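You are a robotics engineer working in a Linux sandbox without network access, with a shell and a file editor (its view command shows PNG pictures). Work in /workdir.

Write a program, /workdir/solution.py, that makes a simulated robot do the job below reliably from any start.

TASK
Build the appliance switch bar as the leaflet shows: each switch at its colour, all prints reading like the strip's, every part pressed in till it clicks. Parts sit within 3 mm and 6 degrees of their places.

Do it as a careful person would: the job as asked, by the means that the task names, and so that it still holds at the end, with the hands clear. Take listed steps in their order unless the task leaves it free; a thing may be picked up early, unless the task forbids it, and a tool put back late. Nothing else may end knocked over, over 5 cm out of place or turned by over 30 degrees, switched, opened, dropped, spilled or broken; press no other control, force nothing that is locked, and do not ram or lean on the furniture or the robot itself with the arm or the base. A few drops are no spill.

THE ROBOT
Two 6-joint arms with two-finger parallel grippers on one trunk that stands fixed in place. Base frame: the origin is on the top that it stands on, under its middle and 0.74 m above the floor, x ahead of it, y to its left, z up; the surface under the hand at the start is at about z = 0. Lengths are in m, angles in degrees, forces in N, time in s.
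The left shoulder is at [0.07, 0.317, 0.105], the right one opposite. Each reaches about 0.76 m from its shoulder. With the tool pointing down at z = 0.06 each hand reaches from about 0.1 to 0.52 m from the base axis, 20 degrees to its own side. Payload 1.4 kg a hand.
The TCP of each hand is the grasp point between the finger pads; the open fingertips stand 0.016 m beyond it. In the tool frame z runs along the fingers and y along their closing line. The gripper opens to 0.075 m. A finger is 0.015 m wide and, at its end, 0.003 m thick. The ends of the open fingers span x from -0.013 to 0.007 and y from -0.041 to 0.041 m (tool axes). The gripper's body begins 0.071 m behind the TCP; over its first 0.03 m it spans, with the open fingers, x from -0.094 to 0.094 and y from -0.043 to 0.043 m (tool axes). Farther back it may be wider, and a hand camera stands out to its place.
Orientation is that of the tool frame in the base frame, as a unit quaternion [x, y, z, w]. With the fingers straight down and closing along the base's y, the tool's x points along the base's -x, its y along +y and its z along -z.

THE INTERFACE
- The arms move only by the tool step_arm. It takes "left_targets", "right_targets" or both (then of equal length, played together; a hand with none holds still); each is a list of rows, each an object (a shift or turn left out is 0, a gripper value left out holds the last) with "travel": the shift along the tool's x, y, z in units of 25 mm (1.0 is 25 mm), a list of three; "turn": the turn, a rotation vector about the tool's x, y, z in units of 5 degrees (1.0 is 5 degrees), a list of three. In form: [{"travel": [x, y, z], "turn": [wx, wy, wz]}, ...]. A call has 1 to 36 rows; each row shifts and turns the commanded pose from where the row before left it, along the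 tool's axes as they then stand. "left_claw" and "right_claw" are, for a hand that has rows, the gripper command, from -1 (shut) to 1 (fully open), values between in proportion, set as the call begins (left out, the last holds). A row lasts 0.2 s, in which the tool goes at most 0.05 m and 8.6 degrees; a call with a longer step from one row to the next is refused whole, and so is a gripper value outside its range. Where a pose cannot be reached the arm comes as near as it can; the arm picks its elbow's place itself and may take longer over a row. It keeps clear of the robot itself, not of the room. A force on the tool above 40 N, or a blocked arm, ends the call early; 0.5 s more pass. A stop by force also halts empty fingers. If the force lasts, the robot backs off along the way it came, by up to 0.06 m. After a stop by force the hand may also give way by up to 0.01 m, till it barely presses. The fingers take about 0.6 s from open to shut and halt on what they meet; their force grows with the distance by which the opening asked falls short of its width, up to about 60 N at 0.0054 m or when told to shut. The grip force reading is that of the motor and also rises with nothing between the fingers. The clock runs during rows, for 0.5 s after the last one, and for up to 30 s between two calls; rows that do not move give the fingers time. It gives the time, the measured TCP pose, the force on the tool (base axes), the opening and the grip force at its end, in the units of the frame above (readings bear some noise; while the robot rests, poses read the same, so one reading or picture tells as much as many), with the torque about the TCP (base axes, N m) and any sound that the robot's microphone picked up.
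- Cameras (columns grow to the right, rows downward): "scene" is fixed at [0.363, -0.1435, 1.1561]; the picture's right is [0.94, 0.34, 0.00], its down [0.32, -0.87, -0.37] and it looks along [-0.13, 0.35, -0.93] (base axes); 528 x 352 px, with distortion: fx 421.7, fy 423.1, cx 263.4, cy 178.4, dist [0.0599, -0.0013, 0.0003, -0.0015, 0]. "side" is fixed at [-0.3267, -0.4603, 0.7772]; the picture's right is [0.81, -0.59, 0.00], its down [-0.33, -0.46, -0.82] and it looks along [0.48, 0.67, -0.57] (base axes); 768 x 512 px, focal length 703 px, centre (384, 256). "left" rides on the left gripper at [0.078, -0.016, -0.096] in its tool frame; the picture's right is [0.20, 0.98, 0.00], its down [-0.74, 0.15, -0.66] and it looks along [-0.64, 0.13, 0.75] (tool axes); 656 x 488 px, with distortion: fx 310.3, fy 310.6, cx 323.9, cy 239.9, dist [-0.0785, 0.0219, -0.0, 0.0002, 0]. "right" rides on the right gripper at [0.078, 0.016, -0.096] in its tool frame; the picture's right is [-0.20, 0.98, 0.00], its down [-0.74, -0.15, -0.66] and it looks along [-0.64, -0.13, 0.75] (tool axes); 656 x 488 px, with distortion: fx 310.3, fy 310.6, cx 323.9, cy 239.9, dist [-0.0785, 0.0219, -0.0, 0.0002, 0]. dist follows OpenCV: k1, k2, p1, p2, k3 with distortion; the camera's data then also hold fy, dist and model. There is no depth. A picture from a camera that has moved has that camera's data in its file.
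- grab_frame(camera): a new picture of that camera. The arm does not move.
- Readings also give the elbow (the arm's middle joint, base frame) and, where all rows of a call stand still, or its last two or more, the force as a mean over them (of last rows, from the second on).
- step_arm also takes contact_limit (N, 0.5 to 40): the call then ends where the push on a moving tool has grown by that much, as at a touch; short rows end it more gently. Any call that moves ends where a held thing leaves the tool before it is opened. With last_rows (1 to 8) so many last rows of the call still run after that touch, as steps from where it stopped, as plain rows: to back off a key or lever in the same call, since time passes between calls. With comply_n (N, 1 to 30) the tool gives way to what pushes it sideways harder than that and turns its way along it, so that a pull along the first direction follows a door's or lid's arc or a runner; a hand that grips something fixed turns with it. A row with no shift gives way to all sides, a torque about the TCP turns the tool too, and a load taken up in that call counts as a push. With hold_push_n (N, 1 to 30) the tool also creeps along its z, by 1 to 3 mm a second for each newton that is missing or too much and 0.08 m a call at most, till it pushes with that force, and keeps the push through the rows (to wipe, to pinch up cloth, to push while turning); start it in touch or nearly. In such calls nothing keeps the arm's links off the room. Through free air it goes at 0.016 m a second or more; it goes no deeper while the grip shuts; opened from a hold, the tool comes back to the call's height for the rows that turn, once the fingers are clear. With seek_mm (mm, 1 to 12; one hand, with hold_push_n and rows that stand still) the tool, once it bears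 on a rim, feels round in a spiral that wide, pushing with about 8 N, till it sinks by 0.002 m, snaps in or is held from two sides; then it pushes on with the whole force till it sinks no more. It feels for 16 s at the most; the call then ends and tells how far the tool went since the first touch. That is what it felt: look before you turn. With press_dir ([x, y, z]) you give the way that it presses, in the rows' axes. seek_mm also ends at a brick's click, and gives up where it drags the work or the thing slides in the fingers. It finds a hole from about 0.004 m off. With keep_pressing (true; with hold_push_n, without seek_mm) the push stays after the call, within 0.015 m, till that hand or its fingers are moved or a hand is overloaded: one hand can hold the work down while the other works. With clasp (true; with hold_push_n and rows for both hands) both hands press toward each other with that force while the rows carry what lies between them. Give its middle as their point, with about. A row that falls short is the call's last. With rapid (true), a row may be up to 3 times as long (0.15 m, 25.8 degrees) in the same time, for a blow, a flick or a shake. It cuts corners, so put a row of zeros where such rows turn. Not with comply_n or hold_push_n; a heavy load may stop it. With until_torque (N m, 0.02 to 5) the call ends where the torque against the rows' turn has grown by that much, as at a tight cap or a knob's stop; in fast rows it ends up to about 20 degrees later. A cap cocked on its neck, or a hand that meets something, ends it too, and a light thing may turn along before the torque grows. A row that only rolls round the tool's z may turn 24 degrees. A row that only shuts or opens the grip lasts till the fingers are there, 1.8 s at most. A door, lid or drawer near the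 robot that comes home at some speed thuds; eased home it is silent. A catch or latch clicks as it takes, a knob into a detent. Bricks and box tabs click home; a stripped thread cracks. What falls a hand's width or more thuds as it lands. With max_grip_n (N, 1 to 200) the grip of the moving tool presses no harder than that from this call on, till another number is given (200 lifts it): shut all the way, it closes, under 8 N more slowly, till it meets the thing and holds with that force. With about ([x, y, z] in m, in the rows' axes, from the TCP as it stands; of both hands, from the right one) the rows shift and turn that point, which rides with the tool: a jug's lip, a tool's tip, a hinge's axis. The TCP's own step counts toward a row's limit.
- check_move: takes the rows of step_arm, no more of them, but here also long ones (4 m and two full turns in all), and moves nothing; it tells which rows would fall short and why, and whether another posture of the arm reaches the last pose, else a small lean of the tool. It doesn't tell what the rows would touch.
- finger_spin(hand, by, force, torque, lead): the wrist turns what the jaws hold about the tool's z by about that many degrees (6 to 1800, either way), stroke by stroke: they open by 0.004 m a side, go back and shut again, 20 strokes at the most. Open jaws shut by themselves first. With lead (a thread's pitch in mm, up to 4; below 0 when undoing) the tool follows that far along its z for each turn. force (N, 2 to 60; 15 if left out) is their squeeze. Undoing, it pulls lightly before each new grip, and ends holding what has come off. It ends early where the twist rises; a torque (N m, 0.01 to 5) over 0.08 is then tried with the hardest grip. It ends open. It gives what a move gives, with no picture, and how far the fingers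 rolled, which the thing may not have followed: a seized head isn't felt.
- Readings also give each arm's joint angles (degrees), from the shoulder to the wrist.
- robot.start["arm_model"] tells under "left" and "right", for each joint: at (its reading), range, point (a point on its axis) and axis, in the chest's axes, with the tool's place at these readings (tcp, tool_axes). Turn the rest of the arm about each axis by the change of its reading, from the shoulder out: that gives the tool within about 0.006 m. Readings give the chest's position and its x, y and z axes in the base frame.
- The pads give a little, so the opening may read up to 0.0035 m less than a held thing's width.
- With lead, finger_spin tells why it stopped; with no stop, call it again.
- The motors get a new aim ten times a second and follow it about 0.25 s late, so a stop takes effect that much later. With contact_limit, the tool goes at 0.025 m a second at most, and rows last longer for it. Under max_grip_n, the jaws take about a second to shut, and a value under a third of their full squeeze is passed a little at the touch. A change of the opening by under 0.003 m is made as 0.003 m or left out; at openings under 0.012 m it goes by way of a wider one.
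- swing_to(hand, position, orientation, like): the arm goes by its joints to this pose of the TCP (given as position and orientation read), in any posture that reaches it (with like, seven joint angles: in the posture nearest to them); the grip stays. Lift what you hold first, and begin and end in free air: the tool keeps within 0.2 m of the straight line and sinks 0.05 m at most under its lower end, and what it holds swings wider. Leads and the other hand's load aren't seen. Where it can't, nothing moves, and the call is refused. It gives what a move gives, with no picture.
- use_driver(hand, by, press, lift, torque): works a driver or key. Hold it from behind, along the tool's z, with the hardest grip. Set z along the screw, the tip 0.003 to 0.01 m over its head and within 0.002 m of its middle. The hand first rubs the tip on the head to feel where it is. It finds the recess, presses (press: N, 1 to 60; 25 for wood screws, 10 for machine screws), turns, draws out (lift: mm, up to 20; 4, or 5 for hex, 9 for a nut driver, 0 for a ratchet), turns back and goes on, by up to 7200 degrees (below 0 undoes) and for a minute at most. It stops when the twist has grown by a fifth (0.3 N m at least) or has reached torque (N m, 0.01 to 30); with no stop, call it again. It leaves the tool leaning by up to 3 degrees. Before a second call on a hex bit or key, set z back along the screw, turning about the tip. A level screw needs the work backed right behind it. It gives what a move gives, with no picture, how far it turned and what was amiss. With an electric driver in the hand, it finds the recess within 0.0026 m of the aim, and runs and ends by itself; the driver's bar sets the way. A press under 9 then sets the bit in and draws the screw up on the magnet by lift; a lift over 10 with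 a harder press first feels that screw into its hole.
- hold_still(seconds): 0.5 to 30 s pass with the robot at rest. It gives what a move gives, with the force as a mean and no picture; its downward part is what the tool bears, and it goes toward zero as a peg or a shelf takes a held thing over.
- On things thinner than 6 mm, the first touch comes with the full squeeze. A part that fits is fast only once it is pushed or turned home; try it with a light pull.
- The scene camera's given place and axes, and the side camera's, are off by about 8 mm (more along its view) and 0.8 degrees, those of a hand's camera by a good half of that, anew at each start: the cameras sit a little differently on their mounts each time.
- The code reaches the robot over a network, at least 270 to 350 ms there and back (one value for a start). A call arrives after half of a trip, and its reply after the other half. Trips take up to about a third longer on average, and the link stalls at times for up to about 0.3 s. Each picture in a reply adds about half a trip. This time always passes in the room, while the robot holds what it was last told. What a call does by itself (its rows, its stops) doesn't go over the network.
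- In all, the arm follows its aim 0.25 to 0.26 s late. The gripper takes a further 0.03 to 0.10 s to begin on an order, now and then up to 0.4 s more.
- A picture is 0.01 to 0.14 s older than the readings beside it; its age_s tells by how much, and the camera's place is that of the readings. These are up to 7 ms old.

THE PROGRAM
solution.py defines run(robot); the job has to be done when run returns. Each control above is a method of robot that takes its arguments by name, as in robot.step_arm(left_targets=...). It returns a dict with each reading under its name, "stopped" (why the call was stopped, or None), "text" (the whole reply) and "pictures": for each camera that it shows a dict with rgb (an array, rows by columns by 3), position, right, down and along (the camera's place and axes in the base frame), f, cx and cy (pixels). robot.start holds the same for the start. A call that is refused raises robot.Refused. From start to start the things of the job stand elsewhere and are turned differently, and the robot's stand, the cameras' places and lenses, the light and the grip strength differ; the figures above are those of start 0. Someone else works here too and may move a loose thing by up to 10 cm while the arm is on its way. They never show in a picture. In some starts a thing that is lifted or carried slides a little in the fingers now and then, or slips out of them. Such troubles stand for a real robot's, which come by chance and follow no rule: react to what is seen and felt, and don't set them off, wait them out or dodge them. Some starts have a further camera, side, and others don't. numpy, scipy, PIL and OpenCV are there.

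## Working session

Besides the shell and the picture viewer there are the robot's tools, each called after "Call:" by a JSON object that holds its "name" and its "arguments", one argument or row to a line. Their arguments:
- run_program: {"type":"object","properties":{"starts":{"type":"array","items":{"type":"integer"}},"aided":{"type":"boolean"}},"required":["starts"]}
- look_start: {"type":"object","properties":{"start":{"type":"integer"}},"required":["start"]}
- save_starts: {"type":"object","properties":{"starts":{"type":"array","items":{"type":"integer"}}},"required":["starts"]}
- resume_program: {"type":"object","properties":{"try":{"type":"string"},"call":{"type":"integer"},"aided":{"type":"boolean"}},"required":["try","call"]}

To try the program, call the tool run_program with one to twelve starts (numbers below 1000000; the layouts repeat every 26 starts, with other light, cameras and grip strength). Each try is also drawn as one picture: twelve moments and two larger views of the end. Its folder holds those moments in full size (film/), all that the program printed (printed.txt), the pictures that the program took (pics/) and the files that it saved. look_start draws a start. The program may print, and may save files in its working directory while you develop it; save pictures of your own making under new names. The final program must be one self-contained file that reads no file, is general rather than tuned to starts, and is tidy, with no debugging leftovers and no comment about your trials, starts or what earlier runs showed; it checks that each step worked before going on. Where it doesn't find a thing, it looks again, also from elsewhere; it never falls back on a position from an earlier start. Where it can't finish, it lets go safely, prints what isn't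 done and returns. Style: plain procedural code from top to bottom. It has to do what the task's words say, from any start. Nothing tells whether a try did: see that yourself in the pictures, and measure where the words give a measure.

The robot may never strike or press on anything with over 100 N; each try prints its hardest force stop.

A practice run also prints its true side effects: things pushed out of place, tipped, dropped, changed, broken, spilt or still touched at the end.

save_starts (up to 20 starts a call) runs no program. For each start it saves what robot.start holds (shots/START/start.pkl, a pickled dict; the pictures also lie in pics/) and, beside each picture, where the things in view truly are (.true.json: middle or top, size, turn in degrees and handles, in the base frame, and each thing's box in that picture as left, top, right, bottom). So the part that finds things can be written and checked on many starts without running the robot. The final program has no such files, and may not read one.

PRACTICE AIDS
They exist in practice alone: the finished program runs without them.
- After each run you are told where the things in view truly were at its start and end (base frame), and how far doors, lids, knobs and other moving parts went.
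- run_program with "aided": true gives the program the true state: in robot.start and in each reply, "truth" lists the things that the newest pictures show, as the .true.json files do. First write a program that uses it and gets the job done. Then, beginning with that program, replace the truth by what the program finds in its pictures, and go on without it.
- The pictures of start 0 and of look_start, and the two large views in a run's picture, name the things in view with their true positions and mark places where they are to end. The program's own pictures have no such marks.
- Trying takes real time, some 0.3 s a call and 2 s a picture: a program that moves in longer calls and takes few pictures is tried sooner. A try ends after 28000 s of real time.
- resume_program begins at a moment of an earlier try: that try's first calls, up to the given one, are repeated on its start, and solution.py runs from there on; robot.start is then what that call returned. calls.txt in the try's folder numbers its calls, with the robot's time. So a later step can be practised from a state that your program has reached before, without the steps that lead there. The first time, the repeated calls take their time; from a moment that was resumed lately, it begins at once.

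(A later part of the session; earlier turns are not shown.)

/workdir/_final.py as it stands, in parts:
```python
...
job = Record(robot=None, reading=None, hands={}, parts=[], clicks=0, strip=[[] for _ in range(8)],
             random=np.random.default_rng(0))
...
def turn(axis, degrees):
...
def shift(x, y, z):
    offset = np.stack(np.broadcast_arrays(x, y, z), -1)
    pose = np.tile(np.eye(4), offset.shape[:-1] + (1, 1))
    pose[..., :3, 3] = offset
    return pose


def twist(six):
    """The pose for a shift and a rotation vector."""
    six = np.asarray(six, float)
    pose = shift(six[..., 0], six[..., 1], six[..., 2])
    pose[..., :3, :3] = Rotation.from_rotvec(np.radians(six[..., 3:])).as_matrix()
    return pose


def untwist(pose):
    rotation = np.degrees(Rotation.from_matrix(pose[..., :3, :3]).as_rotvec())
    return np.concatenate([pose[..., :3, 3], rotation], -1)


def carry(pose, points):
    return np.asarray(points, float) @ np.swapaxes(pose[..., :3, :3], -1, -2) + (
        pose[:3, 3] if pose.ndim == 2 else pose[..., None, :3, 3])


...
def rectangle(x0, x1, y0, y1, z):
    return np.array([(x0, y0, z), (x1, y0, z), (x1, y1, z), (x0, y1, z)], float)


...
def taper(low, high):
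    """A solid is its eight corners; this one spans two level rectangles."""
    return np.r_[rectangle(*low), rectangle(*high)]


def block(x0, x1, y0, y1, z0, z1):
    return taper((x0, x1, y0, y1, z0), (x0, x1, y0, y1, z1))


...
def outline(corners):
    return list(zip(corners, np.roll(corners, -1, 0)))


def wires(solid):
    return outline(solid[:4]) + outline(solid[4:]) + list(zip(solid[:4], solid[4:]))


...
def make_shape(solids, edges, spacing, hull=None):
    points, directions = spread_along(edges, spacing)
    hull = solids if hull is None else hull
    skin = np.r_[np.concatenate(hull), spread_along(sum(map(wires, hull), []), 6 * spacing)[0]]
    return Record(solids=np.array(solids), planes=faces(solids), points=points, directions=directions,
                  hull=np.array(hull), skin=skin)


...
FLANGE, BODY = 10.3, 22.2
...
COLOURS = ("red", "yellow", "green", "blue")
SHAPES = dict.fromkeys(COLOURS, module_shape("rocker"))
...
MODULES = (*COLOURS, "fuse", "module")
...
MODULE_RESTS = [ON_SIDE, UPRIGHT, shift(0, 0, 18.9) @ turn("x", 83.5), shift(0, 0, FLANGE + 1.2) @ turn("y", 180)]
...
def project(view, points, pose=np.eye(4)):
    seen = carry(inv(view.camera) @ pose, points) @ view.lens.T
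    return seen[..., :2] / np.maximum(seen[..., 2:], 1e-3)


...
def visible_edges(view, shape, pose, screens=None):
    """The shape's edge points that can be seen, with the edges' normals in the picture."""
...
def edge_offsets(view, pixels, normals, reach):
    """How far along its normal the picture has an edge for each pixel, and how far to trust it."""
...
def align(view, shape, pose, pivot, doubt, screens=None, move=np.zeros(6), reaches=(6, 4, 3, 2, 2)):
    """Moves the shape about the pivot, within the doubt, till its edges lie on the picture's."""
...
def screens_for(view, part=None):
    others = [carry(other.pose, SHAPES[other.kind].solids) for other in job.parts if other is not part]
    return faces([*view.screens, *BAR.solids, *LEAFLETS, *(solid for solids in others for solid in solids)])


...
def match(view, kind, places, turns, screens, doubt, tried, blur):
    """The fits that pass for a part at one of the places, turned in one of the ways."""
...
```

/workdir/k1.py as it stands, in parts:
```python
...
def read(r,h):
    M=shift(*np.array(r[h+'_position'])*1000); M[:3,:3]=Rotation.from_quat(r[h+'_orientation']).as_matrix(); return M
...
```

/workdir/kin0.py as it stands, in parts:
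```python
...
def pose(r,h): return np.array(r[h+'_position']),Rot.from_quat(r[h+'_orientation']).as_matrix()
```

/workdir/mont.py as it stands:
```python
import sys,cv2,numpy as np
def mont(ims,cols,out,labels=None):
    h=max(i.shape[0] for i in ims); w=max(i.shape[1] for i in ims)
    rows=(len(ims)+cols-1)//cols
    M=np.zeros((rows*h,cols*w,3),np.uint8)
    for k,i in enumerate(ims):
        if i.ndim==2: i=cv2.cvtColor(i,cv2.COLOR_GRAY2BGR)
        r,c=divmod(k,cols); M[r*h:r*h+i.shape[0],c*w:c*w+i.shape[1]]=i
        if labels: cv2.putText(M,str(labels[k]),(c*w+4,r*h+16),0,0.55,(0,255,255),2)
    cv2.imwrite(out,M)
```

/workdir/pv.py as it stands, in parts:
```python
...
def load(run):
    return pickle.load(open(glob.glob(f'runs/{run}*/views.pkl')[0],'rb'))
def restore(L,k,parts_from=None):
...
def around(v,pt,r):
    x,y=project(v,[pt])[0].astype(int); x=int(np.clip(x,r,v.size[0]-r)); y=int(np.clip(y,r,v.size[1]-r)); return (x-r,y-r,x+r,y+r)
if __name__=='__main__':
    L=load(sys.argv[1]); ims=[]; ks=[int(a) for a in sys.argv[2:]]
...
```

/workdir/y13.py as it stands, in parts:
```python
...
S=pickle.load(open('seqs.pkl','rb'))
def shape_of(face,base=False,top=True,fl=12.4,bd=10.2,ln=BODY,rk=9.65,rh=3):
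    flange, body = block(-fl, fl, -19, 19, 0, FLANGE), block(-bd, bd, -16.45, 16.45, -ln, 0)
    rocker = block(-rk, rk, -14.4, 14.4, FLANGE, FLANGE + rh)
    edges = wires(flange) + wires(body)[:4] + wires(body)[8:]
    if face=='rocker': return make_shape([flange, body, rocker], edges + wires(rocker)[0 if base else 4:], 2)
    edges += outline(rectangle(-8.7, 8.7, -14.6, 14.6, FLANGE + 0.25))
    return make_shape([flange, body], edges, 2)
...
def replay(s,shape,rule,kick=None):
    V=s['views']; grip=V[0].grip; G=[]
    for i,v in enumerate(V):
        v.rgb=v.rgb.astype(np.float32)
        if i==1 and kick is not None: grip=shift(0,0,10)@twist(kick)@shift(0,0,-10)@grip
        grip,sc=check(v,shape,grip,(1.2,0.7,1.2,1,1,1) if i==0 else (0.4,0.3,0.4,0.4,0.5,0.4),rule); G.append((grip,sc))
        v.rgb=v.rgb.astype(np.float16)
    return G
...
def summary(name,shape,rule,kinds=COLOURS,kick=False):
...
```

```bash
cd /workdir; export OMP_NUM_THREADS=1; cat > y14.py <<'E'
from y13 import *
from collections import defaultdict
for face,kinds in (('rocker',COLOURS),('label',('fuse',))):
    shape=shape_of(face,True); D=defaultdict(list)
    for s in S:
        if s['kind'] not in kinds or s['end']!='F': continue
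        for v in s['views'][:3]:
            v.rgb=v.rgb.astype(np.float32)
            pads=v.tool@shift(0,0,10); pose=v.tool@s['views'][0].grip
            r=align(v,shape,pose,pads,(1.2,0.7,1.2,1,1,1),v.planes)
            pts,n=visible_edges(v,shape,r.pose,v.planes); px=project(v,pts,r.pose); off,tr=edge_offsets(v,px,n,3)
            eye=(inv(r.pose)@v.camera)[:3,3]; sx=np.sign(eye[0])
            # sign: + = towards the part's far/top side in the picture (body bottom -> face), or outwards for side edges
            ax=project(v,pts+(0,0,1),r.pose)-px; ay=project(v,pts+(0,1,0),r.pose)-px
            for p,o,t,nn,a,b in zip(pts,off,tr,n,ax,ay):
                ys=[19,16.45,14.4,14.6]; side=min(abs(abs(p[1])-y) for y in ys)<1e-6
                zs=[-BODY,0,FLANGE,FLANGE+3,FLANGE+.25]; lev=min(abs(p[2]-z) for z in zs)<1e-6
                if not side: key=('long',round(p[0]*sx,1),round(p[2],1)); sg=np.sign(nn@a)
                elif lev: key=('end',round(p[1]*sx,1),round(p[2],1)); sg=np.sign(nn@b)*np.sign(p[1])
                else: key=('vert',round(p[0]*sx,1),round(p[1]*sx,1)); sg=np.sign(nn@b)*np.sign(p[1])
                D[key].append(o*sg if t>0 else np.nan)
            v.rgb=v.rgb.astype(np.float16)
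    print(face)
    for k in sorted(D):
        a=np.array(D[k])
        if len(a)>60: print('  ',k,len(a),'found %.2f'%np.isfinite(a).mean(),'quartiles',np.nanpercentile(a,[10,25,50,75,90]))
E
python y14.py
```

```text
rocker
   ('end', np.float64(-19.0), np.float64(10.3)) 757 found 1.00 quartiles [-0.23  0.    0.24  0.64  1.1 ]
   ('end', np.float64(-14.4), np.float64(13.3)) 3660 found 1.00 quartiles [-0.04  0.09  0.3   0.71  1.06]
   ('end', np.float64(14.4), np.float64(10.3)) 3435 found 1.00 quartiles [-0.44 -0.17  0.01  0.15  0.31]
   ('end', np.float64(14.4), np.float64(13.3)) 3660 found 1.00 quartiles [-0.26 -0.04  0.09  0.2   0.35]
   ('end', np.float64(16.4), np.float64(-22.2)) 1391 found 0.99 quartiles [-0.39 -0.11  0.06  0.22  0.39]
   ('end', np.float64(19.0), np.float64(0.0)) 575 found 1.00 quartiles [-0.12  0.03  0.17  0.35  0.61]
   ('end', np.float64(19.0), np.float64(10.3)) 667 found 1.00 quartiles [-0.53 -0.23 -0.09  0.06  0.25]
   ('long', np.float64(-12.4), np.float64(10.3)) 6737 found 0.99 quartiles [-1.27 -0.91 -0.28 -0.08  0.07]
   ('long', np.float64(-9.6), np.float64(13.3)) 5124 found 1.00 quartiles [-1.38 -0.98 -0.24 -0.04  0.1 ]
   ('long', np.float64(9.6), np.float64(10.3)) 5124 found 1.00 quartiles [-0.12 -0.03  0.22  1.37  1.69]
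   ('long', np.float64(9.6), np.float64(13.3)) 5124 found 0.90 quartiles [-2.56 -1.17  0.24  1.21  2.16]
   ('long', np.float64(10.2), np.float64(-22.2)) 5856 found 0.98 quartiles [-0.14 -0.07  0.02  0.11  0.24]
   ('long', np.float64(12.4), np.float64(0.0)) 6954 found 1.00 quartiles [0.02 0.11 0.39 1.14 1.36]
   ('long', np.float64(12.4), np.float64(10.3)) 6954 found 0.92 quartiles [-1.08 -0.38 -0.04  0.46  1.25]
   ('vert', np.float64(-9.6), np.float64(14.4)) 720 found 0.99 quartiles [-0.33 -0.14 -0.01  0.14  0.5 ]
   ('vert', np.float64(9.6), np.float64(-14.4)) 732 found 1.00 quartiles [-0.87 -0.5  -0.13  0.03  0.34]
   ('vert', np.float64(9.6), np.float64(14.4)) 732 found 1.00 quartiles [-0.4  -0.24 -0.1   0.06  0.31]
   ('vert', np.float64(10.2), np.float64(-16.4)) 3379 found 0.96 quartiles [-0.47 -0.08  0.07  0.2   0.51]
   ('vert', np.float64(10.2), np.float64(16.4)) 3379 found 0.99 quartiles [-0.37 -0.1   0.05  0.21  0.55]
   ('vert', np.float64(12.4), np.float64(-19.0)) 1830 found 0.99 quartiles [-0.58 -0.26 -0.06  0.2   1.15]
   ('vert', np.float64(12.4), np.float64(19.0)) 1830 found 1.00 quartiles [-0.27 -0.11  0.04  0.18  0.35]
label
   ('end', np.float64(-19.0), np.float64(10.3)) 70 found 1.00 quartiles [-0.14 -0.06  0.13  0.39  0.53]
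   ('end', np.float64(-14.6), np.float64(10.6)) 351 found 1.00 quartiles [0.03 0.16 0.36 0.67 0.88]
   ('end', np.float64(14.6), np.float64(10.6)) 351 found 1.00 quartiles [-0.22 -0.13 -0.04  0.04  0.1 ]
   ('end', np.float64(16.4), np.float64(-22.2)) 123 found 0.99 quartiles [-1.63 -0.16  0.11  0.26  0.64]
   ('end', np.float64(19.0), np.float64(10.3)) 70 found 1.00 quartiles [-0.15  0.06  0.21  0.3   0.46]
   ('long', np.float64(-12.4), np.float64(10.3)) 741 found 0.98 quartiles [-0.65 -0.36 -0.17 -0.06  0.07]
   ('long', np.float64(-8.7), np.float64(10.6)) 585 found 1.00 quartiles [-0.44 -0.2  -0.05  0.07  0.15]
   ('long', np.float64(8.7), np.float64(10.6)) 585 found 1.00 quartiles [0.72 1.05 1.37 2.15 2.42]
   ('long', np.float64(10.2), np.float64(-22.2)) 544 found 0.96 quartiles [-0.17 -0.07  0.01  0.1   0.2 ]
   ('long', np.float64(12.4), np.float64(0.0)) 741 found 1.00 quartiles [0.02 0.15 0.41 1.02 1.21]
   ('long', np.float64(12.4), np.float64(10.3)) 741 found 0.93 quartiles [-1.38 -0.96 -0.08  0.5   1.38]
   ('vert', np.float64(10.2), np.float64(-16.4)) 359 found 0.96 quartiles [-1.18 -0.14  0.06  0.27  0.61]
   ('vert', np.float64(10.2), np.float64(16.4)) 359 found 1.00 quartiles [-1.16 -0.11  0.09  0.37  0.74]
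   ('vert', np.float64(12.4), np.float64(-19.0)) 195 found 0.99 quartiles [-0.89 -0.49 -0.1   0.3   0.94]
   ('vert', np.float64(12.4), np.float64(19.0)) 195 found 1.00 quartiles [-0.08  0.07  0.27  0.54  0.76]
```

```bash
cd /workdir; export OMP_NUM_THREADS=1; cat > y15.py <<'E'
from pv import *
import re
# close looks at resting modules and first looks at held ones, all poses
out=[]
for f in sorted(glob.glob('runs/048*/dev.txt')):
    T=open(f).read().split('\n'); L=pickle.load(open(f.replace('dev.txt','views.pkl'),'rb')); n=0
    for i,l in enumerate(T):
        m=re.match(r'\[\d+ \d+s v(\d+)\]   (refit True|hold) ([\d.]+)',l)
        if not m: continue
        k=int(m[1])
        if k+1>=len(L): continue
        v=restore(L,k)
        if m[2]=='hold':
            part=v.hand.held
        else:
            c=[p for p in job.parts if not p.fitted and p.kind in MODULES]
            part=min(c,key=lambda p:norm(p.pose[:3,3]-v.tool[:3,3])) if c else None
            if part is not None and norm(part.pose[:3,3]-v.tool[:3,3])>90: part=None
        if part is None or part.kind not in (*COLOURS,'fuse'): continue
        n+=1
        if n%3: continue
        screens=screens_for(v,part)
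        r=align(v,SHAPES[part.kind],part.pose,part.pose,(2,2,2,2,2,2),screens)
        if r.score<0.6: continue
        x0,y0,x1,y1=around(v,carry(part.pose,(0,0,-3)),100)
        lens=v.lens.copy(); lens[:2,2]-=(x0,y0)
        out.append(Record(rgb=v.rgb[y0:y1,x0:x1].copy(),lens=lens,size=np.array([200,200]),camera=v.camera,planes=screens,pose=r.pose,kind=part.kind,held=m[2]=='hold'))
    del L
print(len(out),sum(o.held for o in out)); pickle.dump(out,open('mods.pkl','wb'))
E
python y15.py
cat > y16.py <<'E'
from pv import *
M=pickle.load(open('mods.pkl','rb'))
def shape_p(face,P):
    flange=block(-P['fx'],P['fx'],-P['fy'],P['fy'],P['f0'],P['f1']); body=block(-P['bx'],P['bx'],-P['by'],P['by'],-P['bl'],P['f0'])
    rocker=taper((-P['rx'],P['rx'],-P['ry'],P['ry'],P['f1']),(-P['tx'],P['tx'],-P['ty'],P['ty'],P['rz']))
    edges = wires(flange) + wires(body)[:4] + wires(body)[8:]
    if face=='rocker': return make_shape([flange, body, rocker], edges + wires(rocker), 2)
    edges += outline(rectangle(-P['lx'],P['lx'],-P['ly'],P['ly'],P['lz']))
    return make_shape([flange, body], edges, 2)
P0=dict(fx=12.4,fy=19,f0=0,f1=10.3,bx=10.2,by=16.45,bl=22.2,rx=9.65,ry=14.4,tx=9.65,ty=14.4,rz=13.3,lx=8.7,ly=14.6,lz=10.55)
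def merit(P,which=None,update=False):
    sh={f:shape_p(f,P) for f in ('rocker','label')}; R=[];Sc=[]
    for v in M:
        f='label' if v.kind=='fuse' else 'rocker'
        if which and f!=which: continue
        r=align(v,sh[f],v.pose,v.pose,(2,2,2,2,2,2),v.planes,reaches=(3,2,2))
        pts,n=visible_edges(v,sh[f],r.pose,v.planes); off,tr=edge_offsets(v,project(v,pts,r.pose),n,2)
        R.append(((tr>0)*np.exp(-(off/0.7)**2)).mean()); Sc.append(r.score)
        if update: v.pose=r.pose
    return np.mean(R),np.mean(Sc)
if __name__=='__main__':
    P=dict(P0); print(merit(P,None,True),flush=True)
    for sweep,h in enumerate((0.3,0.2,0.15)):
        for k in P:
            if k in ('fy',): continue
            w='label' if k[0]=='l' else 'rocker' if k[0] in 'rt' else None
            y=[merit({**P,k:P[k]+d},w)[0] for d in (-h,0,h)]
            c=y[0]-2*y[1]+y[2]
            P[k]=round(P[k]+(np.clip(0.5*(y[0]-y[2])/c,-1.5,1.5) if c<0 else np.argmax(y)-1)*h,2)
        print({k:float(x) for k,x in P.items()},merit(P,None,True),flush=True)
E
time python y16.py
```

```text
296 225
(np.float64(0.69393133722433), np.float64(0.7734270136198866))
{'fx': 12.25, 'fy': 19.0, 'f0': -0.05, 'f1': 10.36, 'bx': 9.9, 'by': 16.51, 'bl': 21.75, 'rx': 9.59, 'ry': 14.37, 'tx': 9.2, 'ty': 14.46, 'rz': 13.61, 'lx': 8.35, 'ly': 14.61, 'lz': 10.72} (np.float64(0.743790434502633), np.float64(0.8236222171407241))
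{'fx': 12.16, 'fy': 19.0, 'f0': 0.04, 'f1': 10.42, 'bx': 9.82, 'by': 16.46, 'bl': 21.93, 'rx': 9.7, 'ry': 14.37, 'tx': 9.2, 'ty': 14.45, 'rz': 13.49, 'lx': 8.33, 'ly': 14.57, 'lz': 10.8} (np.float64(0.7563715423416572), np.float64(0.8303673086619276))
{'fx': 12.16, 'fy': 19.0, 'f0': 0.03, 'f1': 10.41, 'bx': 9.74, 'by': 16.47, 'bl': 21.94, 'rx': 9.72, 'ry': 14.38, 'tx': 9.22, 'ty': 14.45, 'rz': 13.47, 'lx': 8.32, 'ly': 14.56, 'lz': 10.78} (np.float64(0.7580879127134376), np.float64(0.8322979432831614))
real	2m34.172s
user	2m0.835s
sys	0m32.126s
```

```bash
cd /workdir; export OMP_NUM_THREADS=1; cat > y17.py <<'E'
from y13 import *
import y16
P={'fx': 12.15, 'fy': 19.0, 'f0': 0.0, 'f1': 10.4, 'bx': 9.8, 'by': 16.45, 'bl': 21.95, 'rx': 9.7, 'ry': 14.4, 'tx': 9.2, 'ty': 14.4, 'rz': 13.5, 'lx': 8.3, 'ly': 14.6, 'lz': 10.8}
if sys.argv[1]=='a':
    summary('new',y16.shape_p('rocker',P),old)
    summary('new',y16.shape_p('rocker',P),old,kick=True)
    summary('new cnt',y16.shape_p('rocker',P),cnt,kick=True)
else:
    summary('fuse old',shape_of('label'),old,('fuse',))
    summary('fuse new',y16.shape_p('label',P),old,('fuse',))
    summary('fuse old',shape_of('label'),old,('fuse',),True)
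    summary('fuse new',y16.shape_p('label',P),old,('fuse',),True)
    # shift of the tip between the old and the new model, in the first held view
    for face,kinds in (('rocker',COLOURS),('label',('fuse',))):
      R=[]
      for s in S:
        if s['kind'] in kinds:
            a,b=replay(s,shape_of(face),lambda a,b:False),replay(s,y16.shape_p(face,P),old); tip=shift(0,0,-BODY)
            d=untwist(inv(a[-1][0]@tip)@b[-1][0]@tip); v=s['views'][0]; sx=np.sign((inv(v.tool@b[-1][0])@v.camera)[0,3])
            R.append((d[0]*sx,d[1]*sx,d[2],d[4]*sx,untwist(inv(v.grip)@b[-1][0])[4]*sx,untwist(inv(v.grip)@a[-1][0])[4]*sx,'B' in s['end']))
      R=np.array(R); print(face,'median',np.median(R,0),'sd',R.std(0),'blocked',np.median(R[R[:,-1]>0],0))
E
(python y17.py a > o1.txt &  python y17.py b > o2.txt; wait); cat o1.txt o2.txt
```

```text
new  n 156 >4deg 1 >2.5 2 tip>0.7mm 3 >1.2 2 median abs [0.16 0.24 1.78] mean [ 0.01  0.   -0.03  0.85  0.84]
new kick n 156 >4deg 2 >2.5 4 tip>0.7mm 5 >1.2 3 median abs [0.16 0.3  1.8 ] mean [ 0.04 -0.03 -0.06  0.85  0.84]
new cnt kick n 156 >4deg 3 >2.5 7 tip>0.7mm 6 >1.2 4 median abs [0.17 0.34 1.81] mean [ 0.06 -0.04 -0.11  0.85  0.84]
fuse old  n 14 >4deg 0 >2.5 9 tip>0.7mm 8 >1.2 6 median abs [1.07 2.91 2.92] mean [-0.06 -0.07 -0.03  0.84  0.7 ]
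fuse new  n 14 >4deg 0 >2.5 0 tip>0.7mm 2 >1.2 0 median abs [0.3  0.28 1.28] mean [ 0.03  0.01 -0.3   0.85  0.81]
fuse old kick n 14 >4deg 1 >2.5 10 tip>0.7mm 10 >1.2 8 median abs [1.51 3.52 3.29] mean [ 0.1  -0.56 -0.52  0.84  0.7 ]
fuse new kick n 14 >4deg 0 >2.5 0 tip>0.7mm 2 >1.2 0 median abs [0.45 0.42 1.27] mean [ 0.11 -0.04 -0.35  0.84  0.81]
rocker median [ 0.91  0.02  0.34 -1.91 -1.78 -0.02  0.  ] sd [0.2  0.05 0.38 0.61 0.43 0.45 0.41] blocked [ 0.92  0.01  0.43 -1.85 -1.76 -0.02  1.  ]
label median [ 0.78  0.04  0.4  -1.59 -1.28  0.02  0.  ] sd [0.23 0.09 0.31 0.82 0.45 0.77 0.26] blocked [ 0.73  0.03  0.24 -1.74 -0.84  0.9   1.  ]
```

```bash
cd /workdir; export OMP_NUM_THREADS=1; cat > y18.py <<'E'
from y13 import *
import y16
P={'fx': 12.15, 'fy': 19.0, 'f0': 0.0, 'f1': 10.4, 'bx': 9.8, 'by': 16.45, 'bl': 21.95, 'rx': 9.7, 'ry': 14.4, 'tx': 9.2, 'ty': 14.4, 'rz': 13.5, 'lx': 8.3, 'ly': 14.6, 'lz': 10.8}
def bias(name,mk):
    R=[]
    for s in S:
        v=s['views'][0]; pose=v.tool@v.grip
        if pose[2,2]<0.997: continue
        v.rgb=v.rgb.astype(np.float32)
        r=align(v,mk('label' if s['kind']=='fuse' else 'rocker'),pose,v.tool@shift(0,0,10),(2,0.7,2,1,3,1),v.planes)
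        v.rgb=v.rgb.astype(np.float16)
        sx=np.sign((inv(r.pose)@v.camera)[0,3])
        R.append((np.degrees(-r.pose[2,0])*sx,np.degrees(-pose[2,0])*sx,*(untwist(inv(pose)@r.pose)[[0,2]]*(sx,1)),r.score))
    R=np.array(R); print(name,len(R),'world tilt, as-picked tilt, dx, dz, score: median',np.median(R,0),'sd',R.std(0))
if __name__=='__main__':
    from functools import cache
    bias('old',cache(lambda f:shape_of(f)))
    bias('base',cache(lambda f:shape_of(f,True)))
    bias('new',cache(lambda f:y16.shape_p(f,P)))
    bias('new bx10.2',cache(lambda f:y16.shape_p(f,{**P,'bx':10.2,'bl':22.2})))
E
python y18.py
```

```text
old 170 world tilt, as-picked tilt, dx, dz, score: median [ 0.71  0.59 -0.21 -0.46  0.77] sd [0.92 0.48 0.6  0.57 0.06]
base 170 world tilt, as-picked tilt, dx, dz, score: median [ 0.42  0.59 -0.33 -0.46  0.74] sd [0.82 0.48 0.59 0.66 0.06]
new 170 world tilt, as-picked tilt, dx, dz, score: median [-1.13  0.59  0.07 -0.05  0.85] sd [0.82 0.48 0.61 0.46 0.09]
new bx10.2 170 world tilt, as-picked tilt, dx, dz, score: median [-0.21  0.59 -0.   -0.13  0.81] sd [1.11 0.48 0.61 0.5  0.07]
```

```bash
cd /workdir; export OMP_NUM_THREADS=1; cat > y19.py <<'E'
from y13 import *
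import y16
M=[]
def level(pose,up):
    return pose @ twist(np.r_[0,0,0,np.degrees(np.cross(up,pose[2,:3]))])
for s in S[::1]:
    v=s['views'][0]; pose=v.tool@v.grip
    if pose[2,2]<0.997 or (s['kind']!='fuse' and len(M)%2==0 and np.random.default_rng(len(M)+s['pick']).random()<0.6): continue
    v.rgb=v.rgb.astype(np.float32); v.pose=level(pose,np.array([0,0,1.])); v.kind=s['kind']; v.pin=True; M.append(v)
print(len(M))
for v in y16.M:
    up=v.pose[2,:3]; v.pin=False
    for rest in MODULE_RESTS:
        for a in (0,180):
            u=(rest@turn('z',a))[2,:3]
            if u@up>0.997 and (not v.held or v.pose[2,3]<rest[2,3]+24): v.pose=level(v.pose,u); v.pin=True
    if v.pin or v.kind=='fuse': M.append(v)
print(len(M),sum(v.pin for v in M))
def merit(P,which=None,update=False):
    sh={f:y16.shape_p(f,P) for f in ('rocker','label')}; R=[];Sc=[]
    for v in M:
        f='label' if v.kind=='fuse' else 'rocker'
        if which and f!=which: continue
        t=0.03 if v.pin else 2
        r=align(v,sh[f],v.pose,shift(*v.pose[:3,3]),(2,2,2,t,t,2),v.planes,reaches=(3,2,2))
        pts,n=visible_edges(v,sh[f],r.pose,v.planes); off,tr=edge_offsets(v,project(v,pts,r.pose),n,2)
        R.append(((tr>0)*np.exp(-(off/0.7)**2)).mean()); Sc.append(r.score)
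        if update: v.pose=r.pose
    return np.mean(R),np.mean(Sc)
P={'fx': 12.15, 'fy': 19.0, 'f0': 0.0, 'f1': 10.4, 'bx': 10.1, 'by': 16.45, 'bl': 22.1, 'rx': 9.7, 'ry': 14.4, 'tx': 9.2, 'ty': 14.4, 'rz': 13.5, 'lx': 8.3, 'ly': 14.6, 'lz': 10.8}
print('old',merit(y16.P0),'start',merit(P,None,True),flush=True)
for sweep,h in enumerate((0.25,0.2,0.15)):
    for k in P:
        if k in ('fy','ry','ty','ly','by') and sweep!=1: continue
        w='label' if k[0]=='l' else 'rocker' if k[0] in 'rt' else None
        y=[merit({**P,k:P[k]+d},w)[0] for d in (-h,0,h)]
        c=y[0]-2*y[1]+y[2]
        P[k]=round(P[k]+(np.clip(0.5*(y[0]-y[2])/c,-1.5,1.5) if c<0 else np.argmax(y)-1)*h,2)
    print({k:float(x) for k,x in P.items()},merit(P,None,True),flush=True)
E
time python y19.py
```

```text
118
314 237
old (np.float64(0.6409207023465666), np.float64(0.7276140904138073)) start (np.float64(0.6981186343128101), np.float64(0.7859316010346394))
{'fx': 12.11, 'fy': 19.0, 'f0': -0.09, 'f1': 10.46, 'bx': 10.16, 'by': 16.45, 'bl': 22.15, 'rx': 9.42, 'ry': 14.4, 'tx': 8.84, 'ty': 14.4, 'rz': 13.88, 'lx': 8.22, 'ly': 14.6, 'lz': 10.9} (np.float64(0.7250698147122782), np.float64(0.8061468383291905))
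{'fx': 12.03, 'fy': 19.07, 'f0': -0.11, 'f1': 10.48, 'bx': 10.07, 'by': 16.53, 'bl': 22.18, 'rx': 9.44, 'ry': 14.38, 'tx': 8.88, 'ty': 14.44, 'rz': 13.8, 'lx': 8.2, 'ly': 14.57, 'lz': 10.93} (np.float64(0.7373975670606604), np.float64(0.8148757635232073))
{'fx': 12.01, 'fy': 19.07, 'f0': -0.12, 'f1': 10.5, 'bx': 10.05, 'by': 16.53, 'bl': 22.23, 'rx': 9.48, 'ry': 14.38, 'tx': 8.91, 'ty': 14.44, 'rz': 13.78, 'lx': 8.19, 'ly': 14.57, 'lz': 10.94} (np.float64(0.7389552616073114), np.float64(0.816277860832148))
real	1m49.410s
user	1m48.132s
sys	0m0.216s
```

```bash
cd /workdir; ls; wc -l src/*; cat fin.py; cat mk.sh
```

```text
__pycache__
_e.py
_final.py
_rs.py
a1.py
a2.py
a3.py
a4.py
a5.py
c1.py
c2.py
c3.py
c4.py
cal.pkl
chk.py
d1.py
d2.py
d3.py
d4.py
d5.py
d6.py
d7.py
d8.py
dev.py
dev_c3.py
dr.py
droptab.pkl
dv.py
e1.py
e2.py
e3.py
e4.py
e5.py
e6.py
e7.py
ed.py
ef.py
en.py
faces.pkl
fin.py
fing.pkl
fn.sh
g1.py
g10.py
g11.py
g2.py
g3.py
g4.py
g5.py
g6.py
g7.py
g8.py
g9.py
k1.py
k116.pkl
kin0.py
lg.sh
lint.py
m1.py
m10.py
m11.py
m2.py
m3.py
m4.py
m4.txt
m5.py
m6.py
m7.py
m8.py
m9.py
mem.py
mk.sh
modfit.pkl
mods.pkl
mont.py
mp.py
o0.txt
o1.txt
o2.txt
p1.py
p2.py
p3.py
p4.py
pg.py
pics
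pv.py
pz.py
q.py
q1.py
q2.py
q3.py
ref2.pkl
refused.pkl
rf.py
rf2.py
rs.py
runs
scan2.pkl
seed.py
selfb.pkl
seqs.pkl
shots
slides.pkl
sm.py
solution.py
src
src_020
src_029
src_034
src_036
src_038
src_042
src_047
src_048
start0
t1.py
t10.py
t11.py
t12.py
t13.py
t14.py
t15.py
t16.py
t17.py
t18.py
t19.py
t2.py
t20.py
t21.py
t22.py
t23.py
t24.py
t25.py
t26.py
t27.py
t28.py
t29.py
t3.py
t30.py
t31.py
t32.py
t33.py
t34.py
t35.py
t36.py
t37.py
t38.py
t39.py
t4.py
t40.py
t41.py
t42.py
t43.py
t44.py
t45.py
t46.py
t47.py
t48.py
t5.py
t6.py
t7.py
t8.py
t9.py
tr.py
v
why.py
x1.py
x10.py
x11.py
x12.py
x2.py
x3.py
x4.py
x5.py
x6.py
x7.py
x8.py
x9.py
y1.py
y10.py
y11.py
y12.py
y13.py
y14.py
y15.py
y16.py
y17.py
y18.py
y19.py
y2.py
y3.py
y4.py
y5.py
y6.py
y7.py
y8.py
y9.py
  250 src/1_geometry.py
  385 src/2_arm.py
  565 src/3_vision.py
  157 src/4_search.py
  209 src/5_planning.py
  260 src/6_handling.py
  171 src/7_job.py
 1997 total
# fin.py [out]: the sources without the debugging calls
import ast,glob,sys,re
s=''.join(open(f).read() for f in sorted(glob.glob('src/[1-9]*.py')))
L=s.split('\n'); drop=set()
for n in ast.walk(ast.parse(s)):
    if isinstance(n,ast.Expr) and isinstance(n.value,ast.Call) and getattr(n.value.func,'id','') in('dbg','_parts'):
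        drop|=set(range(n.lineno-1,n.end_lineno))
s='\n'.join(l for k,l in enumerate(L) if k not in drop)
t=ast.parse(s)
for n in ast.walk(t):
    if isinstance(n,ast.ExceptHandler) and n.name and not any(isinstance(m,ast.Name) and m.id==n.name for m in ast.walk(n)):
        L=s.split('\n'); L[n.lineno-1]=L[n.lineno-1].replace(' as '+n.name,''); s='\n'.join(L)
assert 'dbg' not in s and '_parts(' not in s
open(sys.argv[1] if sys.argv[1:] else 'solution.py','w').write(s); compile(s,'s','exec')
print(s.count('\n'),'lines; longest',max(map(len,s.split('\n'))), 'over 130:', sum(len(l)>130 for l in s.split('\n')))
#!/bin/bash
# mk.sh [extra files]: builds solution.py with the development hooks
cat src/[1-9]*.py "$@" dev.py > solution.py && python -m py_compile solution.py && wc -l solution.py
```

```bash
cd /workdir; cat src/1_geometry.py
```

```text
"""Builds the appliance switch bar: grommets, grid frame, switches, fuses, face plate.

Lengths are in mm, angles in degrees, and a pose is a 4 x 4 matrix. Everything is planned in
the frame of the bar, which is found in the pictures: the origin lies on the bench under the
box's middle, x runs along the bar the way the strip reads, y is the strip's "up", z is up.
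Parts are found by fitting their edges to the hand cameras' pictures. Each sight of the bar
also improves a model of how far the arm truly is from its readings.
"""
import re
from types import SimpleNamespace as Record

import cv2
import numpy as np
from numpy.linalg import inv, norm
from scipy.spatial.transform import Rotation

job = Record(robot=None, reading=None, hands={}, parts=[], clicks=0, strip=[[] for _ in range(8)],
             random=np.random.default_rng(0))


class Trouble(Exception):
    """A step did not work out; the caller looks again and makes a new plan."""


# ---------------------------------------------------------------- poses and solids

def turn(axis, degrees):
    angle = np.radians(np.asarray(degrees, float))
    k = "xyz".index(axis)
    i, j = (k + 1) % 3, (k + 2) % 3
    pose = np.zeros(angle.shape + (4, 4))
    pose[..., k, k] = pose[..., 3, 3] = 1
    pose[..., i, i] = pose[..., j, j] = np.cos(angle)
    pose[..., j, i], pose[..., i, j] = np.sin(angle), -np.sin(angle)
    return pose


def shift(x, y, z):
    offset = np.stack(np.broadcast_arrays(x, y, z), -1)
    pose = np.tile(np.eye(4), offset.shape[:-1] + (1, 1))
    pose[..., :3, 3] = offset
    return pose


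def twist(six):
    """The pose for a shift and a rotation vector."""
    six = np.asarray(six, float)
    pose = shift(six[..., 0], six[..., 1], six[..., 2])
    pose[..., :3, :3] = Rotation.from_rotvec(np.radians(six[..., 3:])).as_matrix()
    return pose


def untwist(pose):
    rotation = np.degrees(Rotation.from_matrix(pose[..., :3, :3]).as_rotvec())
    return np.concatenate([pose[..., :3, 3], rotation], -1)


def carry(pose, points):
    return np.asarray(points, float) @ np.swapaxes(pose[..., :3, :3], -1, -2) + (
        pose[:3, 3] if pose.ndim == 2 else pose[..., None, :3, 3])


def raised(pose, height):
    return shift(0, 0, height) @ pose


def lattice(*axes):
    return np.stack(np.meshgrid(*axes, indexing="ij"), -1).reshape(-1, len(axes)).astype(float)


def rectangle(x0, x1, y0, y1, z):
    return np.array([(x0, y0, z), (x1, y0, z), (x1, y1, z), (x0, y1, z)], float)


def circle(x, y, z, radius, sides=16):
    angle = np.arange(sides) * 2 * np.pi / sides
    radius = radius / np.cos(np.pi / sides)
    return np.c_[x + radius * np.cos(angle), y + radius * np.sin(angle), np.full(sides, z)]


def taper(low, high):
    """A solid is its eight corners; this one spans two level rectangles."""
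    return np.r_[rectangle(*low), rectangle(*high)]


def block(x0, x1, y0, y1, z0, z1):
    return taper((x0, x1, y0, y1, z0), (x0, x1, y0, y1, z1))


def drum(radius, z0, z1, slabs=6):
    a, b = radius * np.cos(np.pi / 2 / slabs), radius * np.sin(np.pi / 2 / slabs)
    return list(carry(turn("z", np.arange(slabs) * 180 / slabs), block(-a, a, -b, b, z0, z1)))


def outline(corners):
    return list(zip(corners, np.roll(corners, -1, 0)))


def wires(solid):
    return outline(solid[:4]) + outline(solid[4:]) + list(zip(solid[:4], solid[4:]))


def spread_along(edges, spacing):
    """Points along edges, and the edges' directions at them."""
    points, directions = [], []
    for a, b in np.array(edges, float):
        count = max(1, round(norm(b - a) / spacing))
        points += [a + (b - a) * (k + 0.5) / count for k in range(count)]
        directions += [(b - a) / norm(b - a)] * count
    return np.array(points), np.array(directions)


def sides(solids):
    return np.asarray(solids)[:, [(0, 1, 2, 3), (4, 5, 6, 7), (0, 1, 5, 4), (1, 2, 6, 5), (2, 3, 7, 6), (3, 0, 4, 7)]]


def faces(solids):
    """The solids' bounding planes, as 6 x solids x 4; inside is below zero."""
    quads = sides(solids)
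    normals = np.cross(quads[:, :, 2] - quads[:, :, 0], quads[:, :, 3] - quads[:, :, 1])
    middles = quads.mean(2)
    outward = np.sign((normals * (middles - middles.mean(1, keepdims=True))).sum(2, keepdims=True))
    normals *= outward / norm(normals, axis=2, keepdims=True)
    return np.concatenate([normals, -(normals * middles).sum(2, keepdims=True)], 2).swapaxes(0, 1)


def in_batches(function, items):
    """Keeps the function's work arrays small."""
    return np.concatenate([function(some) for some in np.array_split(np.asarray(items), len(items) // 500 + 1)])


def heights(planes, points):
    return np.float32(planes) @ np.float32(np.c_[points, np.ones(len(points))]).T


def distance(planes, points):
    return in_batches(lambda some: heights(planes, some).max(0).min(0), points)


def hidden(planes, points, eye, grown=-0.15):
    """Which points the solids, grown by so much, hide from the eye."""
    there = heights(planes, [eye]) - grown

    def is_cut_off(some):
        here = heights(planes, some) - grown
        with np.errstate(divide="ignore", invalid="ignore"):
            crossing = here / (here - there)
        return (np.where(here > 0, crossing, 0).max(0) < np.where(there > 0, crossing, 1).min(0)).any(0)

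    return in_batches(is_cut_off, points)


# ---------------------------------------------------------------- the parts and the bench

def make_shape(solids, edges, spacing, hull=None):
    points, directions = spread_along(edges, spacing)
    hull = solids if hull is None else hull
    skin = np.r_[np.concatenate(hull), spread_along(sum(map(wires, hull), []), 6 * spacing)[0]]
    return Record(solids=np.array(solids), planes=faces(solids), points=points, directions=directions,
                  hull=np.array(hull), skin=skin)


SLOTS = (np.arange(8) - 3.5) * 26
BOX_TOP, FLOOR = 47.9, 21.8
GRID_THICK, PLATE_THICK = 8.5, 9.0
FLANGE, BODY = 10.3, 22.2
CAP, STEM = 9.0, 6.0


def bar_shape():
    board, box = block(-159.9, 159.9, -54.9, 54.9, 0, 18), block(-127.9, 127.9, -25.8, 25.8, 18, BOX_TOP)
    solids = [board, block(-109, 109, -23.2, 23.2, 18, 21.8),
              block(-127.9, 127.9, -25.8, -23.2, 18, BOX_TOP), block(-127.9, 127.9, 23.2, 25.8, 18, BOX_TOP),
              block(-127.9, -109, -25.8, 25.8, 18, BOX_TOP), block(109, 127.9, -25.8, 25.8, 18, BOX_TOP)]
    edges = wires(board) + wires(box) + outline(rectangle(-109, 109, -23.2, 23.2, BOX_TOP))
    edges += outline(rectangle(-110.2, 110.2, -52.1, -31.8, 18))
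    for x in SLOTS[::2]:
        edges += outline(rectangle(x - 11.1, x + 11.1, -40, -33.3, 18))
    for x in (-60, 60):
        edges += outline(circle(x, 0, 21.8, 10))
    return make_shape(solids, edges, 4)


def frame_shape(length, width, thick, windows, holes=()):
    """A flat frame, its origin in the middle of its underside."""
    whole = block(-length, length, -width, width, 0, thick)
    side = windows[0][3]
    ribs = np.r_[-length, np.ravel([window[:2] for window in windows]), length].reshape(-1, 2)
    solids = [block(-length, length, -width, -side, 0, thick), block(-length, length, side, width, 0, thick)]
    solids += [block(a, b, -width, width, 0, thick) for a, b in ribs]
    edges = wires(whole) + sum((outline(rectangle(*window, thick)) for window in windows), [])
    edges += sum((outline(circle(x, y, thick, 2.7, 8)) for x, y in holes), [])
    return make_shape(solids, edges, 3.5, [whole] if holes else None)


def module_shape(face):
    """Its origin lies under the flange, z points out of the face and y is the print's "up"."""
    flange, body = block(-12.4, 12.4, -19, 19, 0, FLANGE), block(-10.2, 10.2, -16.45, 16.45, -BODY, 0)
    rocker = block(-9.65, 9.65, -14.4, 14.4, FLANGE, FLANGE + 3)
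    edges = wires(flange) + wires(body)[:4] + wires(body)[8:]
    if face == "rocker":
        return make_shape([flange, body, rocker], edges + wires(rocker)[4:], 2)
    if face == "label":
        edges += outline(rectangle(-8.7, 8.7, -14.6, 14.6, FLANGE + 0.25))
    return make_shape([flange, body], edges, 2, [flange, body, rocker])


def grommet_shape():
    """Its origin lies under the cap."""
    rims = ((CAP, 11.5), (CAP - 1.5, 13), (0, 13), (-STEM, 7.9))
    edges = sum((outline(circle(0, 0, z, radius, 32)) for z, radius in rims), [])
    solids = drum(13, 0, CAP - 1.5) + drum(11.5, 0, CAP) + drum(7.9, -STEM, 0)
    return make_shape(solids, edges, 2.5, drum(13, 0, CAP, 4) + drum(9.5, -STEM, 0, 2))


BAR = bar_shape()
COLOURS = ("red", "yellow", "green", "blue")
SHAPES = dict.fromkeys(COLOURS, module_shape("rocker"))
SHAPES.update(
    fuse=module_shape("label"), module=module_shape(None), grommet=grommet_shape(),
    grid=frame_shape(129, 27, GRID_THICK, [(x - 10.9, x + 10.9, -17, 17) for x in SLOTS],
                     [(-117, 0), (117, -12), (117, 12)]),
    plate=frame_shape(134, 29, PLATE_THICK, [(-104.5, 104.5, -20, 20)]))
FRAMES = ("grid", "plate")
MODULES = (*COLOURS, "fuse", "module")

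# The ways a part can rest on the bench.
UPRIGHT = shift(0, 0, BODY)
ON_SIDE = shift(0, 0, 12.35) @ turn("y", -84.4)
MODULE_RESTS = [ON_SIDE, UPRIGHT, shift(0, 0, 18.9) @ turn("x", 83.5), shift(0, 0, FLANGE + 1.2) @ turn("y", 180)]
GROMMET_RESTS = [shift(0, 0, STEM + 0.4), shift(0, 0, 10.1) @ turn("y", 51), shift(0, 0, 13) @ turn("y", 90),
                 shift(0, 0, CAP) @ turn("y", 180)]
RESTS = dict.fromkeys(MODULES, MODULE_RESTS) | {"grommet": GROMMET_RESTS, "grid": [], "plate": []}
TOPPLING = shift(0, 0, 15.2) @ turn("y", -106)  # let go like this, a module settles on its side
RAILS = lattice(np.arange(-120, 121, 20), (-23.5, 23.5), [GRID_THICK])

# What stands round the bar: the rack, three leaflet stands and the neighbouring job's place.
RACK = [block(-266, 266, 127, 143, 0, 6)] + [block(x - 8, x + 8, 105, 165, 0, 12) for x in (-250, -50, 50, 250)]
RACK_PLACES = {"grid": shift(-155, 135, 12), "plate": shift(155, 135, 12)}
LEAFLETS = [taper((-480, -48, 192, 385, 0), (-480, -48, 345, 360, 275)),
            taper((396, 830, 192, 385, 0), (396, 830, 345, 360, 275)),
            taper((-44, 387, 372, 390, 0), (-44, 387, 228, 245, 276)), block(-44, 387, 193, 390, 0, 6),
            *[taper((x - 8, x + 8, 198, 380, 0), (x - 8, x + 8, 258, 270, 215)) for x in (47, 298)]]
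NEIGHBOUR = [block(417, 463, -53, -7, 0, 36), block(465, 620, -70, 75, 0, 24), block(450, 600, 90, 170, 0, 74),
             block(690, 900, -170, 200, 0, 280)]
BENCH = (-490, 470, -330, 200)


def is_over_bench(points, border=0):
    return ((points[..., :2] > np.add(BENCH[::2], border)) & (points[..., :2] < np.add(BENCH[1::2], -border))).all(-1)
```

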